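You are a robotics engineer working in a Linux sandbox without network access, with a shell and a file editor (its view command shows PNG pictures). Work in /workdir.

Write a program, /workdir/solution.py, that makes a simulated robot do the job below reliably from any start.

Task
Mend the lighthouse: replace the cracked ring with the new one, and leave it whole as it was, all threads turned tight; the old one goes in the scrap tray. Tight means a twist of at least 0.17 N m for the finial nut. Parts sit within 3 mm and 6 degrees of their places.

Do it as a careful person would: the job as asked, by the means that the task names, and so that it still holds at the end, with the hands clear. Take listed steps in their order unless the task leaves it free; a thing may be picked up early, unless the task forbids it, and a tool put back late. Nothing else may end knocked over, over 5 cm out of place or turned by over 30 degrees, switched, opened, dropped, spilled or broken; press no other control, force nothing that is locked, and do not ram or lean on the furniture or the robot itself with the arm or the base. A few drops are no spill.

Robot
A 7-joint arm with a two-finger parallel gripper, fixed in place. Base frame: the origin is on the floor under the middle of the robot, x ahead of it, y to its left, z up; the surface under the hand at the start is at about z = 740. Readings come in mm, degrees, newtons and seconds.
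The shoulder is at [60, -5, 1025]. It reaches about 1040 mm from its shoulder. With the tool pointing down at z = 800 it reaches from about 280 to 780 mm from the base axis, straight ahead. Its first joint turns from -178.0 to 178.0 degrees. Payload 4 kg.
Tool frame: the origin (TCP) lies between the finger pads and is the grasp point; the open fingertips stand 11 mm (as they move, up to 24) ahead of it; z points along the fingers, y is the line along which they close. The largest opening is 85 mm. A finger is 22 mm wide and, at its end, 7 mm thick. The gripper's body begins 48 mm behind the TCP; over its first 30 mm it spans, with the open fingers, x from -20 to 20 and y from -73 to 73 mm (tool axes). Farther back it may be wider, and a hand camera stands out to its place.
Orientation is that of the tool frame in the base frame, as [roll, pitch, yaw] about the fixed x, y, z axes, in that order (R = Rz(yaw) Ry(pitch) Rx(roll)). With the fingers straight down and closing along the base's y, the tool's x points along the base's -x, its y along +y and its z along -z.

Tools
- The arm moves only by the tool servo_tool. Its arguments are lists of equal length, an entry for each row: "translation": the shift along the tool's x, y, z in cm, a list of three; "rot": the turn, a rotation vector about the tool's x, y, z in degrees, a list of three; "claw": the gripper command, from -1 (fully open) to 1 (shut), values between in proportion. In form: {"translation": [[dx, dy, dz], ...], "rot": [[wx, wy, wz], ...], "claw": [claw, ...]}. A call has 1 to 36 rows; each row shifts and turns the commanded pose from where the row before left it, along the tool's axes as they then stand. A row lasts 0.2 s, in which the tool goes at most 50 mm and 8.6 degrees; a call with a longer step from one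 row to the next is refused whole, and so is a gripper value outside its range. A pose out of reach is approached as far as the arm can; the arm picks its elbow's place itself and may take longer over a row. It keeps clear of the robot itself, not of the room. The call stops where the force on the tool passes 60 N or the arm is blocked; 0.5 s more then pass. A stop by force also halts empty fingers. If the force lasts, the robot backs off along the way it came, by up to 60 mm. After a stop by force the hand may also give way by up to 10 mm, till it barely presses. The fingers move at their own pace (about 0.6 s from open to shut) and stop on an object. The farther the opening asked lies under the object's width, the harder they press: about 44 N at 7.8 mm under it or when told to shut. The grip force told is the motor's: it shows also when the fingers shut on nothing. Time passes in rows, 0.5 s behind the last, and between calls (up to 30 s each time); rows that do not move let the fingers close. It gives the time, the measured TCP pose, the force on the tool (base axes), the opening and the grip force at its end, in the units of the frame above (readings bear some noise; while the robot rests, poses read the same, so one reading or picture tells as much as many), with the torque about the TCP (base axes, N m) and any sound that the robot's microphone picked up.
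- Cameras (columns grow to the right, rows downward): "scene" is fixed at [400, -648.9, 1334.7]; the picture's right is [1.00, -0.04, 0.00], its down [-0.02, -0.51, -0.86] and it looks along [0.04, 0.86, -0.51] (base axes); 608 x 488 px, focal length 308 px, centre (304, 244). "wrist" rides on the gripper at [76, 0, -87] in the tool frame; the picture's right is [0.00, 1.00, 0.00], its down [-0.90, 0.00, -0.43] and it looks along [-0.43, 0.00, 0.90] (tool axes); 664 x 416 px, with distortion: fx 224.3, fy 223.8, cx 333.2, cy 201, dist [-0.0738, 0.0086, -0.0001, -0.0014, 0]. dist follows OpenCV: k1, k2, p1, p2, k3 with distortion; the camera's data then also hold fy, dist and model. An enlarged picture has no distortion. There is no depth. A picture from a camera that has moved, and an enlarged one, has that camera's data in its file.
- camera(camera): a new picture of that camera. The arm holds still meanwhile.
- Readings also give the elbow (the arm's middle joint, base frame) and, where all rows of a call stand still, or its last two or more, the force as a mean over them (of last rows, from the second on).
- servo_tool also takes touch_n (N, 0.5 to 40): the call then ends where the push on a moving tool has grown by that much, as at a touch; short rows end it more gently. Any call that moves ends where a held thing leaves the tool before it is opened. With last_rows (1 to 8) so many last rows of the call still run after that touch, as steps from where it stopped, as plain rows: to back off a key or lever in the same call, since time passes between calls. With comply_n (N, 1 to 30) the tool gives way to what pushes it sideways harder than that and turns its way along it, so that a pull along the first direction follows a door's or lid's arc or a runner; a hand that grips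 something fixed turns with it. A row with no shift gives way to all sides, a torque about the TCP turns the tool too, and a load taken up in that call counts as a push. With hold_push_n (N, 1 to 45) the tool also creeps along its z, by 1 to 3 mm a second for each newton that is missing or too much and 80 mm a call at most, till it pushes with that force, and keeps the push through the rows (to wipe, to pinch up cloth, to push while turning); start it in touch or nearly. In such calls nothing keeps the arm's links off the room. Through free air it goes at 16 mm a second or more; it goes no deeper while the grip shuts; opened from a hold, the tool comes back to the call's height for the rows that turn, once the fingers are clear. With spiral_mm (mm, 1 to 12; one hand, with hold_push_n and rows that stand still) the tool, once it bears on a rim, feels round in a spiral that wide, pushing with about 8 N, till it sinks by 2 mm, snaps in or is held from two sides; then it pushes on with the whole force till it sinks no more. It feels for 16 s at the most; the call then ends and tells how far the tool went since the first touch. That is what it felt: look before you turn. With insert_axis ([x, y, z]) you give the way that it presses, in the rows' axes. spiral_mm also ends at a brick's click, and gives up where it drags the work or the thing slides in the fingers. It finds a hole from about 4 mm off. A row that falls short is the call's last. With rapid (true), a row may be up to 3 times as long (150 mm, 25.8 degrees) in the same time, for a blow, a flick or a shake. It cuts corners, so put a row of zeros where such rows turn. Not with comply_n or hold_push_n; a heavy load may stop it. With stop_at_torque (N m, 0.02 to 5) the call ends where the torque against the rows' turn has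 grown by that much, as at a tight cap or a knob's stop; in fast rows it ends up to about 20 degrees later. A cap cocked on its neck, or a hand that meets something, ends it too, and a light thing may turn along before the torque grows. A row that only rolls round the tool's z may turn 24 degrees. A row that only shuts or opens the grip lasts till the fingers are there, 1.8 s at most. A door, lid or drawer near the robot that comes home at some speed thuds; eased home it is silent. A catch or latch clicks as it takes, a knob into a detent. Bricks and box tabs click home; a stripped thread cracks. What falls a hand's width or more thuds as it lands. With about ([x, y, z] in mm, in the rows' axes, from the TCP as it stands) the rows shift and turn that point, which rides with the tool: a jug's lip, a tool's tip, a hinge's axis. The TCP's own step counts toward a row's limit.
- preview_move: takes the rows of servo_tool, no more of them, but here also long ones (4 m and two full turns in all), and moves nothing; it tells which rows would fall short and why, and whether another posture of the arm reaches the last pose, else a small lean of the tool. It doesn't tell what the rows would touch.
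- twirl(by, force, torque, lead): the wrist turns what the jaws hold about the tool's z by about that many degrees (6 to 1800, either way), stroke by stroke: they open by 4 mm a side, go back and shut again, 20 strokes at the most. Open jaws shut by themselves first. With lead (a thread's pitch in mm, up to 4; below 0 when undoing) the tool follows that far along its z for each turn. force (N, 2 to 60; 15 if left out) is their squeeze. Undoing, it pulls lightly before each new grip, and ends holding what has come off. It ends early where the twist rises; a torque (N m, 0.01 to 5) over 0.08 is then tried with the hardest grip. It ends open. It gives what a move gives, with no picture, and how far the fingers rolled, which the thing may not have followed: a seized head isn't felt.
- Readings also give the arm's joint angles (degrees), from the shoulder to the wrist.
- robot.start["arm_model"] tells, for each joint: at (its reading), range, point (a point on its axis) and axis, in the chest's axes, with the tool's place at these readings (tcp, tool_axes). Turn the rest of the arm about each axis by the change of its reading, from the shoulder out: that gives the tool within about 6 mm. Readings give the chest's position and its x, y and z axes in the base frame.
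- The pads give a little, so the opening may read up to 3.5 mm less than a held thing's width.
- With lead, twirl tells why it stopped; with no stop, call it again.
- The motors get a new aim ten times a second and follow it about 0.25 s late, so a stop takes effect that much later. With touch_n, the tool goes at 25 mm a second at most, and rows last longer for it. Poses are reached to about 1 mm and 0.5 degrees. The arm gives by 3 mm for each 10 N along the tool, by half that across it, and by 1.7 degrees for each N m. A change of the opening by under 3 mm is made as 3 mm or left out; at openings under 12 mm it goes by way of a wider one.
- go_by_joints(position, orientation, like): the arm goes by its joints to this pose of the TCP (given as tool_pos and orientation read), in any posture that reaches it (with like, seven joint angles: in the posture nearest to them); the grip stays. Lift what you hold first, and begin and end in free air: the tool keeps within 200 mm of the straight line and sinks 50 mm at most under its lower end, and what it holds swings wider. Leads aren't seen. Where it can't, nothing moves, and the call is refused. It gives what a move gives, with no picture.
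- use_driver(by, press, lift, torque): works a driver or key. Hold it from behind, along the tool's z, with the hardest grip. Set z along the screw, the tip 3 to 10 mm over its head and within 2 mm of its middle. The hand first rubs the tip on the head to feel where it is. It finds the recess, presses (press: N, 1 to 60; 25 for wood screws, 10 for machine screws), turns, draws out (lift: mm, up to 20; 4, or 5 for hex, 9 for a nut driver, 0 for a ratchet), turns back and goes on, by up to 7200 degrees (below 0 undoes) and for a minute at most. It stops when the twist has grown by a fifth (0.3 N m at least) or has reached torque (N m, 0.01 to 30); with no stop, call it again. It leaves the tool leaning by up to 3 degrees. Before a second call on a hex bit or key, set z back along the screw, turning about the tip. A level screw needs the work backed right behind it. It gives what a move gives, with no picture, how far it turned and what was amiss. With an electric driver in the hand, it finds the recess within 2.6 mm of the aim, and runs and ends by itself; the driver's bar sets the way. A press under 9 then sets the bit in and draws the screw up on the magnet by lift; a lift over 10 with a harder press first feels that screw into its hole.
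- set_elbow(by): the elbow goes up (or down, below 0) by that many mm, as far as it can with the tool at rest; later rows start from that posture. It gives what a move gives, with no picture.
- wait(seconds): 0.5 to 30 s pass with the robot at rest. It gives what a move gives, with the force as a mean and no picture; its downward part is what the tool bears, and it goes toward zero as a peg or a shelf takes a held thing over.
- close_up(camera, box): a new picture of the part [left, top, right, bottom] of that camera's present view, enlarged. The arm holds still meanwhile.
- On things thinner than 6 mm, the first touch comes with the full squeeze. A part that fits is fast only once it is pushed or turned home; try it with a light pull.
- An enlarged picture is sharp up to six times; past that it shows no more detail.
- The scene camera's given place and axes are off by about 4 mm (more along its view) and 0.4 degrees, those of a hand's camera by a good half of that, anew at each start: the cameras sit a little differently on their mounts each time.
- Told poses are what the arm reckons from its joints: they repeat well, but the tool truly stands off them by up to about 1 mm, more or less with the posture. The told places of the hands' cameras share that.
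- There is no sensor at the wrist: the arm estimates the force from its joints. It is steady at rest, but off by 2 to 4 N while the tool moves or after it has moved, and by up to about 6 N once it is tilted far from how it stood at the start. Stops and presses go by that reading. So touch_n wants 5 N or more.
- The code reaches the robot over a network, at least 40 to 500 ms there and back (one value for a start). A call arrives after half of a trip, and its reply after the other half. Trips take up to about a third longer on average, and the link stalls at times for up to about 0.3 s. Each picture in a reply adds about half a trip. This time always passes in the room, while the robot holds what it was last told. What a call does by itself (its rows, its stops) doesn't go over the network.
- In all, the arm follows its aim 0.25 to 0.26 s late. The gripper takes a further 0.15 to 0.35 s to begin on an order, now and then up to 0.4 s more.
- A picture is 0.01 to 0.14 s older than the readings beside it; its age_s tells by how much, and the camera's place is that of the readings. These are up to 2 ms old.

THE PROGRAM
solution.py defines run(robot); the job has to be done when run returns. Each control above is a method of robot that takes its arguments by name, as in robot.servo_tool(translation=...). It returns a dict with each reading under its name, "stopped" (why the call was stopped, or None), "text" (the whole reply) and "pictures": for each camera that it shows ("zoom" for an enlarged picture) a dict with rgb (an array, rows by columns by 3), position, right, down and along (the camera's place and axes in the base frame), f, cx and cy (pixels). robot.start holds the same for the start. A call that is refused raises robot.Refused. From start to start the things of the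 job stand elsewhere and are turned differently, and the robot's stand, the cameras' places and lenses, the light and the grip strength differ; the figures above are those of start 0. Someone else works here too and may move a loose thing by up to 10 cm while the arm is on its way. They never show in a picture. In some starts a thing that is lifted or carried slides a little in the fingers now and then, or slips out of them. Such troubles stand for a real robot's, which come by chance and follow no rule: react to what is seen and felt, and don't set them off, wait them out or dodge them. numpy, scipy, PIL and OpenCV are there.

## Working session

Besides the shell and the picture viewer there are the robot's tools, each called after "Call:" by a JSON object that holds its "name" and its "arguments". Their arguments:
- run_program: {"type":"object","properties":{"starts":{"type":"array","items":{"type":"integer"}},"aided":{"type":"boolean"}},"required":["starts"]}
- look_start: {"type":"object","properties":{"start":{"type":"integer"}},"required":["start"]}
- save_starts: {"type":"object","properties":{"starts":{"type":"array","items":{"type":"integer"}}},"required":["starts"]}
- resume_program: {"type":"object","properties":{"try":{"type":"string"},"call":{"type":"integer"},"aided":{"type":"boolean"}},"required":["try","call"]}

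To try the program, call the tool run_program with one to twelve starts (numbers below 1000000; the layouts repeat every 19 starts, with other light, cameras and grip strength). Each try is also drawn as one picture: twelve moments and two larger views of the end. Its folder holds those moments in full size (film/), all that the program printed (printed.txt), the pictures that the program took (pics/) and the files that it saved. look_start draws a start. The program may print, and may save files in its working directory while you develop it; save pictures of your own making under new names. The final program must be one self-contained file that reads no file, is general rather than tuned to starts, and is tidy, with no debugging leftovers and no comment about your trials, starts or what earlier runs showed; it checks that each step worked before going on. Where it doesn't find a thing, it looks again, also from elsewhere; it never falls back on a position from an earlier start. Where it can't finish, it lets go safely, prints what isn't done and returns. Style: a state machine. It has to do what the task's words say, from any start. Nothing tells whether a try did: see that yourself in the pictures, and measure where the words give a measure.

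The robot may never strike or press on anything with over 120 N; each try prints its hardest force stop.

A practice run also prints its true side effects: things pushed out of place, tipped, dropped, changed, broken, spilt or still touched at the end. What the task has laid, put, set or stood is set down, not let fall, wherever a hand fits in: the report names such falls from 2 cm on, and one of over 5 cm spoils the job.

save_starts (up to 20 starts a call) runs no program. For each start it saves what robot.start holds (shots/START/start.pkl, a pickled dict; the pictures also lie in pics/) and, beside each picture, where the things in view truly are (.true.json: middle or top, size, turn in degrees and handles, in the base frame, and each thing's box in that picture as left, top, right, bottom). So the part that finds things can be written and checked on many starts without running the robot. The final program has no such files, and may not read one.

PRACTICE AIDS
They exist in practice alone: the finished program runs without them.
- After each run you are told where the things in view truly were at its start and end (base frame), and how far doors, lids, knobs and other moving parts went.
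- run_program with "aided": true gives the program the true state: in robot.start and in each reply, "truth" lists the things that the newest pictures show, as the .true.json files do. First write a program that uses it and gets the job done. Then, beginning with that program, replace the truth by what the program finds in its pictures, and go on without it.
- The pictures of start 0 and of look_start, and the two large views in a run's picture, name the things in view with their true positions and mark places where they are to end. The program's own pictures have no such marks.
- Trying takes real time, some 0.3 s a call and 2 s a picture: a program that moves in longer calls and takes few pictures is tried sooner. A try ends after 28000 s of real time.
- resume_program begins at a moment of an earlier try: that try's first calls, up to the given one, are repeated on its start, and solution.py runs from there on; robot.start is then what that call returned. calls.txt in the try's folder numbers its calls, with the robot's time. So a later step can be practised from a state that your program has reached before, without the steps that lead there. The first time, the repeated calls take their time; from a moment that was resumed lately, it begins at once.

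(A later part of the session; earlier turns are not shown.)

Call:
{"name": "run_program", "arguments": {"starts": [0,9], "aided": true}}

```text
start 0: the program ran to its end; ended at 1236 s after 510 calls; force stops 0; side effects: none; picture: runs/015_start0/film.png
truly, at the start (base frame, mm): tower foot middle [650.0, 266.0, 783.0], turned -90.0 degrees; wide band middle [650.0, 266.0, 809.0], turned -90.0 degrees; ring middle [510.0, 65.0, 753.0], turned -142.0 degrees; narrow band middle [650.0, 266.0, 861.0], turned -90.0 degrees; lamp gallery middle [650.0, 266.0, 889.0], turned -90.0 degrees; lantern glass middle [650.0, 266.0, 897.0], turned -90.0 degrees; lantern roof middle [650.0, 266.0, 920.0], turned -90.0 degrees; finial nut middle [650.0, 266.0, 942.0], turned -90.0 degrees; cracked ring middle [650.0, 266.0, 835.0], turned -90.0 degrees; scrap tray top [576.0, 441.0, 744.0], turned -81.0 degrees
truly, at the end (base frame, mm): tower foot middle [650.0, 267.0, 783.0], turned -90.0 degrees; wide band middle [650.0, 267.0, 809.0], turned -90.0 degrees; ring middle [650.0, 268.0, 835.0], turned -173.0 degrees; narrow band middle [649.0, 267.0, 861.0], turned 167.0 degrees; lamp gallery middle [651.0, 267.0, 889.0], turned -90.0 degrees; lantern glass middle [650.0, 267.0, 897.0], turned -89.0 degrees; lantern roof middle [651.0, 268.0, 920.0], turned -90.0 degrees; finial nut middle [650.0, 267.0, 942.0], turned 77.0 degrees; cracked ring middle [575.0, 438.0, 757.0], turned 178.0 degrees; scrap tray top [576.0, 441.0, 744.0], turned -81.0 degrees; rock base middle [650.0, 251.0, 839.0], turned -90.0 degrees; scrap tray middle [576.0, 441.0, 751.0], turned -81.0 degrees; leaflet middle [967.0, 86.0, 873.0], turned -109.0 degrees
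find_tray, tower: the hand fell short of its pose
lift_off, cracked ring: it slipped out of the fingers
pick_up, new ring: the hand fell short of its pose
tighten, finial nut: the fingers did not close on it
tighten, finial nut: the fingers did not close on it
tighten, finial nut: the fingers did not close on it
tighten, finial nut: the fingers did not close on it
tighten, finial nut: the fingers did not close on it
Not done: the nut is not known to be tight.
END t=1236.3 calls 510

start 9: the program ran to its end; ended at 1197 s after 459 calls; force stops 0; side effects: none; picture: runs/015_start9/film.png
truly, at the start (base frame, mm): tower foot middle [550.0, 166.0, 783.0], turned -90.0 degrees; wide band middle [550.0, 166.0, 809.0], turned -90.0 degrees; ring middle [408.0, 79.0, 753.0], turned 42.0 degrees; narrow band middle [550.0, 166.0, 861.0], turned -90.0 degrees; lamp gallery middle [550.0, 166.0, 889.0], turned -90.0 degrees; lantern glass middle [550.0, 166.0, 897.0], turned -90.0 degrees; lantern roof middle [550.0, 166.0, 920.0], turned -90.0 degrees; finial nut middle [550.0, 166.0, 942.0], turned -90.0 degrees; cracked ring middle [550.0, 166.0, 835.0], turned -90.0 degrees; scrap tray top [616.0, 362.0, 744.0], turned -106.0 degrees
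truly, at the end (base frame, mm): tower foot middle [550.0, 168.0, 783.0], turned -90.0 degrees; wide band middle [550.0, 168.0, 809.0], turned -90.0 degrees; ring middle [549.0, 168.0, 835.0], turned 16.0 degrees; narrow band middle [550.0, 167.0, 861.0], turned 90.0 degrees; lamp gallery middle [551.0, 168.0, 889.0], turned -85.0 degrees; lantern glass middle [551.0, 168.0, 897.0], turned -86.0 degrees; lantern roof middle [550.0, 168.0, 920.0], turned 100.0 degrees; finial nut middle [550.0, 168.0, 942.0], turned 128.0 degrees; cracked ring middle [615.0, 362.0, 757.0], turned -66.0 degrees; scrap tray top [616.0, 362.0, 744.0], turned -106.0 degrees; rock base middle [550.0, 152.0, 839.0], turned -90.0 degrees; scrap tray middle [616.0, 362.0, 751.0], turned -106.0 degrees; leaflet middle [919.0, 61.0, 873.0], turned -92.0 degrees
pick_up, narrow band: it is no longer where it was
tighten, finial nut: the fingers did not close on it
tighten, finial nut: it is not on the rod
tighten, finial nut: the fingers did not close on it
tighten, finial nut: the fingers did not close on it
tighten, finial nut: it is not on the rod
Not done: the finial nut is not on the tower; the nut is not known to be tight.
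END t=1197.4 calls 459
```

```bash
cd /workdir; wc -l src/*; ls runs | tail -6; cut -c1-210 runs/015_start0/log.txt
```

```text
  137 src/a_geometry.py
  309 src/b_vision.py
   70 src/c_kit.py
  200 src/d_arm.py
  109 src/e_find.py
   97 src/f_site.py
  182 src/g_hand.py
  522 src/h_job.py
   99 src/z_dev.py
 1725 total
010_start1
010_start13
011_start0
012_start0
015_start0
015_start9
== [0] t=0.0 survey None  stack 6
      [1] joints [616.9, 229.3, 1079.2] [18.5, 33.4, -1.3, 55.6, -5.3, 80.6, 31.1]
   [2] fit crown sup 1.00 col 0.89 foot [649.5  264.54 910.51] moved [0.4  0.05 0.51] 
== [2] t=7.7 calibrate None  stack 6
   plan reach the tower cost 6 (np.float64(64.61649973191302),)
      [9] joints [649.5, 264.8, 1015.0] [24.7, 52.7, 2.5, 29.1, -1.9, 98.2, -118.7]
      [12] joints [649.4, 264.8, 1015.2] [23.8, 52.6, -1.3, 29.4, 1.0, 97.9, 120.2]
      [15] joints [649.3, 264.3, 1014.8] [24.1, 52.9, 0.5, 28.7, -0.4, 98.5, 0.8]
   [17] calibrate ((array([649.93, 265.41, 909.14]), array([-0.43, -0.84,  0.39,  0.02,  0.04,  0.08]), 0.9879614767255217), [650.0, 266.0, 920.0])
== [17] t=40.2 find_tray None  stack 6
      [18] servo_tool t=42.8 tcp [648.6, 264.2, 1071.2] w 85.1 F [0.7, -0.2, -0.6]: out of reach, approached as far as the arm can: row 3 (row 3: joint 4,
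find_tray, tower: the hand fell short of its pose
== [18] t=42.8 find_tray None  stack 6
   [21] tray_in ((array([577.43, 442.91, 739.14]), np.float64(10.0), 0.8134897351264954), None)
   [23] tray_in ((array([577.43, 442.91, 739.14]), np.float64(10.0), 0.835193395614624), None)
   [24] tray_in ((array([577.43, 440.41, 739.14]), np.float64(10.0), 0.8162009119987488), None)
== [24] t=48.7 find new ring  stack 6
   [27] part_guesses [([512.0, 81.0], 0.23), ([831.0, -39.0], 0.21), ([831.0, -51.0], 0.21), ([598.0, 249.0], 0.2)]
   [29] part_guesses [([510.0, 65.0], 0.79), ([843.0, -15.0], 0.23), ([264.0, 42.0], 0.21), ([816.0, -66.0], 0.19)]
   [34] any_pose sup 0.49 col [1.0, 1.0] foot [510.81  67.5  744.42] axis [ 0.03 -0.07  1.  ] err [1.2 1.5 4.4] lean 4.6/0 5.2s
   [37] part_guesses [([512.0, 66.0], 0.71), ([610.0, 161.0], 0.29), ([601.0, 251.0], 0.19), ([843.0, -54.0], 0.18)]
      [38] joints [515.5, 413.5, 1089.4] [44.9, 35.7, -0.2, 49.6, 5.9, 84.4, -29.8]
   [40] part_guesses [([508.0, 66.0], 0.74), ([588.0, 328.0], 0.32), ([588.0, 268.0], 0.31), ([587.0, 248.0], 0.31)]
   [45] any_pose sup 0.27 col [0.83, 0.56] foot [596.06 265.18 761.15] axis [ 0.94 -0.05  0.32] err [ 98.3 199.5  12.4] lean 71.1/0 5.2s
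   [49] any_pose sup 0.27 col [0.67, 0.61] foot [606.14 312.02 754.7 ] axis [ 0.85 -0.44 -0.28] err [107.2 241.3  -2. ] lean 106.5/0 5.3s
      [51] joints [723.4, 234.4, 1088.9] [12.5, 42.3, -1.2, 41.6, -14.2, 76.3, 37.4]
   [53] part_guesses [([870.0, 48.0], 0.22), ([598.0, 326.0], 0.21), ([605.0, 414.0], 0.2), ([602.0, 207.0], 0.17)]
   [56] part_guesses [([509.0, 63.0], 0.76), ([263.0, 144.0], 0.35), ([262.0, -26.0], 0.33), ([263.0, 201.0], 0.33)]
   [59] part_guesses [([509.0, 65.0], 0.73), ([833.0, -72.0], 0.27), ([517.0, 56.0], 0.27), ([607.0, 274.0], 0.25)]
   [61] part_guesses [([604.0, 255.0], 0.18), ([265.0, 678.0], 0.14), ([595.0, 309.0], 0.13), ([262.0, 631.0], 0.13)]
   [66] any_pose sup 0.60 col [0.75, 0.23] foot [572.69 181.52 769.6 ] axis [ 1.   -0.    0.05] err [ 75.7 116.5  17.3] lean 87.0/0 5.0s
== [66] t=144.0 unscrew finial nut  stack 6
      [69] joints [649.9, 265.4, 1066.8] [24.6, 60.2, 23.3, 2.1, -22.8, 117.7, 40.8]
   [73] fit finial nut sup 0.98 col 0.74 foot [650.08 265.36 929.26] moved [ 0.15 -0.05 -0.87] err [ 0.1 -0.6 -0.7] lean 0.0/0
      [78] twirl t=235.5 tcp [650.2, 265.5, 959.6] w 37.7 F [0.2, -0.1, -0.4]: fingers rolled: -661.0
   [81] fit finial nut sup 0.89 col 0.82 foot [649.88 265.61 930.95] moved [-0.06  0.2   0.82] err [-0.1 -0.4 -1. ] lean 0.0/0
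      [84] twirl t=311.0 tcp [650.0, 265.9, 960.8] w 37.7 F [0.1, -0.2, -0.6]: fingers rolled: -730.0
   [87] fit finial nut sup 0.91 col 0.79 foot [649.98 265.78 932.84] moved [0.05 0.36 2.71] err [-0.  -0.2 -1.2] lean 0.0/0
      [93] twirl t=388.7 tcp [650.1, 265.9, 962.0] w 37.7 F [0.7, -1.0, -1.1]: fingers rolled: -720.0
   [96] fit finial nut sup 0.44 col 0.83 foot [649.89 265.58 931.6 ] moved [-0.05  0.16  1.46] err [-0.1 -0.4 -4.4] lean 0.0/0
   [97] fit finial nut sup 0.93 col 0.79 foot [649.9  265.87 934.85] moved [-0.04  0.45 -0.29] err [-0.1 -0.1 -1.2] lean 0.0/0
      [104] twirl t=414.9 tcp [649.1, 265.4, 967.2] w 24.8 F [0.0, 0.6, -0.8]: fingers rolled: -180.0 / stopped: it has come off its thread and is still held
== [106] t=417.1 set_aside finial nut  stack 5
   plan set the finial nut down cost 1 (array([494.93, 265.41, 766.04]), 'heading 172 tilt 0')
      [110] servo_tool t=425.2 tcp [495.8, 265.3, 764.4] w 24.8 F [0.0, -0.3, -0.1]: stopped in row 13: the force on the tool changed by as much as was ask
   [113] fit finial nut sup 0.98 col 0.70 foot [496.08 264.98 739.14] moved [ 0.25 -0.37 -0.  ] err [ 0.1 -0.  -0.9] lean 0.0/0
== [114] t=427.7 lift_off lantern roof  stack 5
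   [118] fit lantern roof sup 1.00 col 0.99 foot [650.36 265.21 908.66] moved [ 0.43 -0.21 -0.47] err [ 0.4 -0.8 -1.3] lean 0.0/0
== [123] t=442.2 set_aside lantern roof  stack 4
   plan set the lantern roof down cost 0 (array([647.88,  70.37, 765.79]), 'heading 68 tilt 39')
      [127] servo_tool t=450.9 tcp [649.4, 70.3, 766.0] w 44.0 F [-2.2, 1.6, -0.1]: stopped in row 13: the force on the tool changed by as much as was ask
   [130] fit lantern roof sup 0.95 col 0.99 foot [651.87  76.31 739.14] moved [ 0.37 -0.58 -0.  ] err [-0.1  0.3 -0.9] lean 0.0/0
== [131] t=453.4 lift_off lamp gallery  stack 4
   [136] fit lamp gallery sup 0.60 col 1.00 foot [649.91 266.08 872.58] moved [-0.02  0.66 -0.55] err [-0.1  0.1 -0.9] lean 0.1/0
== [141] t=468.9 set_aside lamp gallery  stack 2
   plan set the lamp gallery down cost 9 (array([478.28, 169.47, 763.91]), 'heading -68 tilt 39')
      [145] servo_tool t=479.3 tcp [479.7, 169.1, 764.3] w 57.7 F [-0.3, -2.4, 0.4]: stopped in row 12: the force on the tool changed by as much as was ask
   [148] fit lamp gallery sup 0.63 col 0.92 foot [481.45 164.81 739.14] moved [ 0.06 -0.23  0.  ] err [ 0.4 -0.2 -0.4] lean 0.0/0
== [149] t=481.8 lift_off narrow band  stack 2
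      [152] joints [647.0, 259.7, 1089.5] [9.1, 28.7, -0.5, 73.1, -36.6, 59.0, 68.9]
   [154] fit narrow band sup 0.96 col 1.00 foot [650.02 265.36 845.44] moved [ 0.08 -0.06 -1.7 ] err [ 0.  -0.6 -2.6] lean 0.0/0
== [158] t=504.7 set_aside narrow band  stack 1
   plan set the narrow band down cost 4 (array([439.05, 371.  , 767.  ]), 'heading -6 tilt 39')
      [162] servo_tool t=514.0 tcp [441.0, 371.6, 767.5] w 44.8 F [-2.6, 0.0, 1.4]: stopped in row 12: the force on the tool changed by as much as was ask
   [165] fit narrow band sup 0.56 col 1.00 foot [447.21 370.8  739.14] moved [ 0.3  -0.21 -0.  ] err [ 0.2 -0.2 -0.9] lean 0.0/0
== [166] t=516.5 lift_off cracked ring  stack 1
      [169] joints [647.1, 259.9, 1089.2] [8.7, 28.8, -0.9, 73.1, -36.6, 59.1, 69.2]
   [171] fit cracked ring sup 1.00 col 0.88 foot [650.05 265.22 819.65] moved [ 0.12 -0.19 -1.49] err [ 0.  -0.8 -2.4] lean 0.0/0
      [175] servo_tool t=539.0 tcp [647.0, 259.3, 885.2] w 37.4 F [-2.4, 0.8, 0.8]: stopped in row 8: the held thing left the tool; the commanded pose is 
lift_off, cracked ring: it slipped out of the fingers
== [175] t=539.0 find cracked ring  stack 0
   [179] fit cracked ring sup 1.00 col 1.00 foot [648.93 266.4  820.63] moved [ 0.49 -0.51 -0.51] err [-0.1  0.4 -1.4] lean 0.0/0
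== [179] t=541.9 lift_off cracked ring  stack 1
   [183] fit cracked ring sup 1.00 col 0.88 foot [649.58 265.27 819.93] moved [-0.35 -0.15 -1.21] err [ 0.6 -0.7 -2.1] lean 0.0/0
== [188] t=556.1 scrap cracked ring  stack 0
   [191] tray_in ((array([574.93, 442.91, 739.14]), np.float64(10.0), 0.8338140249252319), None)
   [192] tray_in ((array([574.93, 440.41, 739.14]), np.float64(10.0), 0.8135502934455872), None)
   plan set the cracked ring down cost 78 (array([569.77, 443.29, 771.01]), 'heading -29 tilt 39')
      [196] servo_tool t=570.2 tcp [569.9, 441.2, 771.2] w 48.5 F [-1.5, -0.5, 1.6]: stopped in row 13: the force on the tool changed by as much as was ask
   [199] fit cracked ring sup 0.58 col 1.00 foot [575.76 438.05 743.14] moved [ 0.74 -0.27 -0.  ] err [ 0.8  0.1 -0.9] lean 0.0/0
      [201] joints [515.2, 423.4, 1088.5] [46.1, 36.7, 0.7, 48.0, 5.7, 84.8, -29.7]
   [203] tray_in ((array([577.43, 440.41, 739.14]), np.float64(10.0), 0.7355272769927979), None)
   [204] tray_in ((array([577.43, 440.41, 739.14]), np.float64(10.0), 0.7216183543205261), None)
== [204] t=579.0 pick_up new ring  stack 0
   plan take the new ring cost 237 (array([590.74, 181.45, 783.42]), 'heading -0 tilt -15')
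      [206] joints [588.2, 180.6, 1080.0] [12.5, 50.2, -18.4, 25.1, 8.8, 117.2, -22.5]
pick_up, new ring: the hand fell short of its pose
== [207] t=586.0 find new ring  stack 0
      [209] servo_tool t=589.6 tcp [598.1, 183.4, 1071.5] w 64.8 F [-0.3, 0.8, -0.4]: out of reach, approached as far as the arm can: row 9 (row 9: joint 6 
      [211] joints [424.7, 191.0, 1089.8] [28.3, 6.4, -4.7, 93.0, 7.7, 70.7, -35.3]
   [213] part_guesses [([510.0, 65.0], 0.8), ([257.0, 290.0], 0.18), ([246.0, 228.0], 0.18), ([256.0, -104.0], 0.18)]
   [218] any_pose sup 0.54 col [0.94, 1.0] foot [509.27  62.27 737.97] axis [0.02 0.06 1.  ] err [-0.5 -1.9 -2.1] lean 3.7/0 5.2s
   [218] fit new ring sup 0.45 col 0.97 foot [509.61  63.45 739.14] moved [ 0.12  0.37 -0.  ] err [-0.4 -1.5 -0.9] lean 0.0/0
== [218] t=603.5 pick_up new ring  stack 0
   plan take the new ring cost 1 (array([510.51,  57.58, 766.62]), 'heading 99 tilt 39')
      [221] joints [510.7, 57.8, 1089.2] [-16.1, 27.1, -0.5, 75.7, -34.8, 94.5, 117.0]
   [223] fit new ring sup 0.75 col 1.00 foot [509.65  65.02 739.14] moved [ 0.04  0.06 -0.  ] err [-0.3  0.  -0.9] lean 0.0/0
== [228] t=627.9 thread new ring  stack 0
   [231] fit new ring sup 0.84 col 0.98 foot [630.1  222.47 948.11] moved [ 0.36  0.15 -6.94] err [ 0.1  0.5 -1.9] lean 0.3/0
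   [232] fit rod sup 0.99 col 1.00 foot [649.71 266.08 929.14] moved [ 0.03 -0.09 -0.  ] 
      [239] servo_tool t=647.0 tcp [647.4, 261.9, 855.3] w 47.4 F [-1.2, 0.5, 1.8]: stopped in row 3: the force on the tool changed by as much as was aske
   [244] fit new ring sup 1.00 col 1.00 foot [649.45 267.13 820.07] moved [-0.49  0.21 -1.06] err [-0.6  0.1 -1.9] lean 0.0/0
== [244] t=651.5 pick_up narrow band  stack 1
   plan take the narrow band cost 3 (array([447.64, 364.95, 767.33]), 'heading 94 tilt 39')
   [249] fit narrow band sup 0.63 col 1.00 foot [445.81 371.33 739.14] moved [ 0.1   0.52 -0.  ] err [-1.2  0.3 -0.9] lean 0.0/0
== [254] t=667.2 thread narrow band  stack 1
   [257] fit narrow band sup 0.80 col 1.00 foot [631.2  227.51 954.14] moved [-0.04  0.51 -1.1 ] err [ 0.4  0.3 -2.9] lean 1.3/0
   [258] fit rod sup 0.97 col 1.00 foot [649.67 265.76 929.14] moved [-0.01 -0.15 -0.  ] 
      [264] servo_tool t=684.2 tcp [646.5, 261.2, 881.7] w 43.3 F [-1.7, 2.1, 2.2]: stopped in row 29: the force on the tool changed by as much as was ask
      [265] servo_tool t=685.5 tcp [646.4, 261.3, 881.7] w 43.3 F [-2.9, 2.3, 2.0]: stopped in row 3: the force on the tool changed by as much as was aske
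   [270] fit narrow band sup 1.00 col 1.00 foot [648.9  266.47 845.35] moved [ 0.47 -0.44 -1.78] err [-0.1  0.5 -2.6] lean 0.0/0
== [270] t=689.8 pick_up lamp gallery  stack 2
   plan take the lamp gallery cost 8 (array([479.81, 168.88, 763.88]), 'heading -68 tilt 39')
   [274] fit lamp gallery sup 0.70 col 0.95 foot [480.96 164.81 739.14] moved [-0.49 -0.01  0.  ] err [-0.  -0.2 -0.4] lean 0.0/0
== [284] t=709.8 thread lamp gallery  stack 2
      [286] joints [626.9, 216.2, 1088.8] [4.9, 25.3, 0.4, 78.7, -39.0, 60.5, 75.2]
   [288] fit lamp gallery sup 0.79 col 0.72 foot [627.84 219.49 955.79] moved [-0.07  0.28  0.05] err [-0.1  0.5 -0.7] lean 0.3/0
   [289] fit rod sup 0.96 col 1.00 foot [649.78 266.09 929.14] moved [-0.15 -0.08 -0.  ] 
      [293] servo_tool t=732.6 tcp [648.8, 262.1, 898.1] w 57.7 F [-3.6, 1.0, 2.7]: stopped in row 21: the force on the tool changed by as much as was ask
   [298] fit lamp gallery sup 0.62 col 1.00 foot [650.15 265.68 872.42] moved [ 0.22  0.27 -0.72] err [ 0.2  0.7 -1.1] lean 0.3/0
   [299] fit lantern glass sup 0.92 col 1.00 foot [649.67 265.87 882.52] moved [-0.26  0.45 -0.61] err [-0.3 -0.1 -1.5] lean 0.1/0
== [299] t=736.7 pick_up lantern roof  stack 4
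   plan take the lantern roof cost 0 (array([649.67,  70.91, 765.43]), 'heading 68 tilt 39')
   [303] fit lantern roof sup 0.95 col 0.99 foot [651.35  76.23 739.13] moved [ 0.98 -0.08 -0.  ] err [-0.6  0.2 -0.9] lean 0.0/0
== [313] t=754.4 thread lantern roof  stack 4
   [316] fit lantern roof sup 0.77 col 0.96 foot [630.44 225.55 954.4 ] moved [-0.03  0.26 -0.72] err [ 0.5  0.4 -1.6] lean 0.9/0
   [317] fit rod sup 0.97 col 1.00 foot [649.93 266.18 929.14] moved [-0.01  0.02 -0.  ] 
      [327] servo_tool t=769.8 tcp [647.9, 260.8, 936.1] w 44.0 F [-1.5, 2.7, 2.4]: stopped in row 9: the force on the tool changed by as much as was aske
   [332] fit lantern roof sup 1.00 col 0.99 foot [650.1  266.43 908.54] moved [ 0.17 -0.48 -0.6 ] err [ 0.1  0.4 -1.5] lean 0.0/0
== [332] t=773.9 pick_up finial nut  stack 5
   plan take the finial nut cost 0 (array([496.08, 264.98, 766.04]), 'heading 62 tilt -0')
   [336] fit finial nut sup 0.98 col 0.63 foot [495.4  264.65 739.14] moved [-0.69 -0.33 -0.  ] err [-0.6 -0.4 -0.9] lean 0.0/0
== [342] t=787.9 start_nut finial nut  stack 5
   [345] fit finial nut sup 0.98 col 0.76 foot [635.78 233.13 956.61] moved [0.48 0.34 0.28] err [-0.2  0.  -1.4] lean 0.5/0
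   [346] fit rod sup 0.95 col 1.00 foot [650.44 266.11 929.14] moved [ 0.   -0.06 -0.  ] 
      [355] servo_tool t=800.3 tcp [653.5, 264.0, 966.0] w 24.8 F [0.0, -1.1, 0.6]: stopped in row 5: the force on the tool changed by as much as was aske
      [364] servo_tool t=808.1 tcp [649.8, 266.1, 963.7] w 24.8 F [0.5, 0.2, 0.5]: stopped in row 4: the force on the tool changed by as much as was aske
== [367] t=813.4 tighten finial nut  stack 6
   [370] fit finial nut sup 0.49 col 0.85 foot [649.96 265.45 930.79] moved [0.02 0.04 0.65] err [-0.  -0.5 -5.2] lean 0.0/0
   [371] fit finial nut sup 0.97 col 0.82 foot [649.83 265.54 934.9 ] moved [-0.1   0.13 -0.24] err [-0.2 -0.5 -1.1] lean 0.0/0
      [374] twirl t=881.1 tcp [649.6, 265.6, 959.5] w 37.7 F [0.5, -1.6, 0.1]: fingers rolled: 810.0
   [377] fit finial nut sup 0.90 col 0.85 foot [649.76 265.83 932.41] moved [-0.17  0.42  2.27] err [-0.2 -0.2 -1.6] lean 0.0/0
      [384] twirl t=949.9 tcp [650.1, 266.0, 957.4] w 37.7 F [0.8, 0.7, -0.8]: fingers rolled: 720.0
   [387] fit finial nut sup 0.90 col 0.80 foot [649.78 265.98 930.45] moved [-0.15  0.56  0.32] err [-0.2 -0.  -1.5] lean 0.0/0
      [393] twirl t=1017.4 tcp [650.4, 266.5, 955.2] w 37.7 F [-0.1, 0.0, -0.3]: fingers rolled: 720.0
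   [396] fit finial nut sup 0.91 col 0.85 foot [649.93 265.77 928.89] moved [-0.01  0.35 -1.25] err [-0.1 -0.2 -1.1] lean 0.0/0
      [403] twirl t=1049.0 tcp [650.0, 266.0, 955.9] w 37.7 F [-0.7, 0.3, -1.1]: fingers rolled: 71.0 / stopped: the twist at the wrist rose to the torque asked for
   [406] fit finial nut sup 1.00 col 0.82 foot [650.01 265.8  928.75] moved [ 0.07  0.38 -1.39] err [ 0.  -0.2 -1.3] lean 0.0/0
      [407] twirl t=1063.3 tcp [650.3, 265.6, 956.0] w 37.7 F [-0.6, -0.1, -0.1]: fingers rolled: 1.0 / stopped: the twist at the wrist rose to the torque asked for
   [410] fit finial nut sup 0.99 col 0.86 foot [650.02 265.73 928.68] moved [ 0.08  0.31 -1.46] err [ 0.  -0.3 -1.3] lean 0.0/0
tighten, finial nut: the fingers did not close on it
== [417] t=1071.2 tighten finial nut  stack 6
   [420] fit finial nut sup 1.00 col 0.86 foot [650.08 265.8  928.78] moved [ 0.14  0.39 -1.36] err [ 0.1 -1.2 -1.2] lean 0.0/0
      [421] twirl t=1085.7 tcp [650.3, 265.9, 956.7] w 37.7 F [0.8, -0.2, -0.5]: fingers rolled: 1.0 / stopped: the twist at the wrist rose to the torque asked for
   [424] fit finial nut sup 1.00 col 0.86 foot [649.98 265.96 929.02] moved [ 0.05  0.55 -1.12] err [-0. -1. -1.] lean 0.0/0
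      [431] twirl t=1104.5 tcp [650.5, 265.6, 956.4] w 37.7 F [-0.1, -0.1, -0.3]: fingers rolled: 1.0 / stopped: the twist at the wrist rose to the torque asked for
   [434] fit finial nut sup 0.93 col 0.82 foot [650.11 265.82 929.84] moved [ 0.17  0.41 -0.29] err [ 0.1 -1.2 -0.2] lean 0.0/0
tighten, finial nut: the fingers did not close on it
== [441] t=1112.3 tighten finial nut  stack 6
   [444] fit finial nut sup 0.98 col 0.83 foot [650.1  265.86 928.8 ] moved [ 0.17  0.44 -1.33] err [ 0.1 -1.1 -1.2] lean 0.0/0
      [451] twirl t=1131.3 tcp [650.3, 265.8, 956.2] w 37.7 F [0.0, 0.3, 0.0]: fingers rolled: 1.0 / stopped: the twist at the wrist rose to the torque asked for
   [454] fit finial nut sup 0.88 col 0.82 foot [650.13 265.78 929.56] moved [ 0.19  0.37 -0.57] err [ 0.1 -1.2 -0.4] lean 0.0/0
      [459] twirl t=1148.5 tcp [650.2, 265.5, 956.8] w 37.7 F [0.8, -0.4, -0.8]: fingers rolled: 1.0 / stopped: the twist at the wrist rose to the torque asked for
   [462] fit finial nut sup 0.97 col 0.81 foot [649.9  265.84 928.8 ] moved [-0.03  0.42 -1.34] err [-0.1 -1.2 -1.2] lean 0.0/0
tighten, finial nut: the fingers did not close on it
== [469] t=1156.4 tighten finial nut  stack 6
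   [472] fit finial nut sup 0.96 col 0.82 foot [650.   266.02 929.24] moved [ 0.06  0.61 -0.9 ] err [-0.  -1.  -0.8] lean 0.0/0
      [478] twirl t=1174.7 tcp [650.6, 265.4, 955.4] w 37.7 F [1.4, 0.1, -0.6]: fingers rolled: 0.0 / stopped: the twist at the wrist rose to the torque asked for
   [481] fit finial nut sup 0.86 col 0.81 foot [650.13 265.88 929.75] moved [ 0.19  0.46 -0.38] err [ 0.1 -1.1 -0.2] lean 0.0/0
      [484] twirl t=1190.7 tcp [650.7, 265.1, 956.3] w 37.7 F [0.4, 0.3, -1.0]: fingers rolled: 1.0 / stopped: the twist at the wrist rose to the torque asked for
   [487] fit finial nut sup 0.96 col 0.79 foot [650.13 265.77 929.5 ] moved [ 0.19  0.36 -0.63] err [ 0.1 -1.2 -0.5] lean 0.0/0
tighten, finial nut: the fingers did not close on it
== [494] t=1198.6 tighten finial nut  stack 6
   [497] fit finial nut sup 0.98 col 0.80 foot [650.2  265.83 929.43] moved [ 0.27  0.42 -0.7 ] err [ 0.2 -1.2 -0.6] lean 0.0/0
      [498] twirl t=1213.9 tcp [650.2, 266.2, 956.4] w 37.7 F [0.6, 0.1, 0.4]: fingers rolled: 13.0 / stopped: the twist at the wrist rose to the torque asked for
   [501] fit finial nut sup 0.97 col 0.80 foot [650.06 265.88 929.2 ] moved [ 0.12  0.46 -0.93] err [ 0.1 -1.1 -0.8] lean 0.0/0
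      [502] twirl t=1228.4 tcp [650.1, 264.7, 956.5] w 37.7 F [-0.1, 0.4, -1.0]: fingers rolled: 1.0 / stopped: the twist at the wrist rose to the torque asked for
   [505] fit finial nut sup 0.86 col 0.80 foot [649.86 265.76 929.7 ] moved [-0.08  0.35 -0.43] err [-0.1 -1.2 -0.3] lean 0.0/0
tighten, finial nut: the fingers did not close on it
== [508] t=1233.4 give_up finial nut  stack 6
Not done: the nut is not known to be tight.
END t=1236.3 calls 510
```

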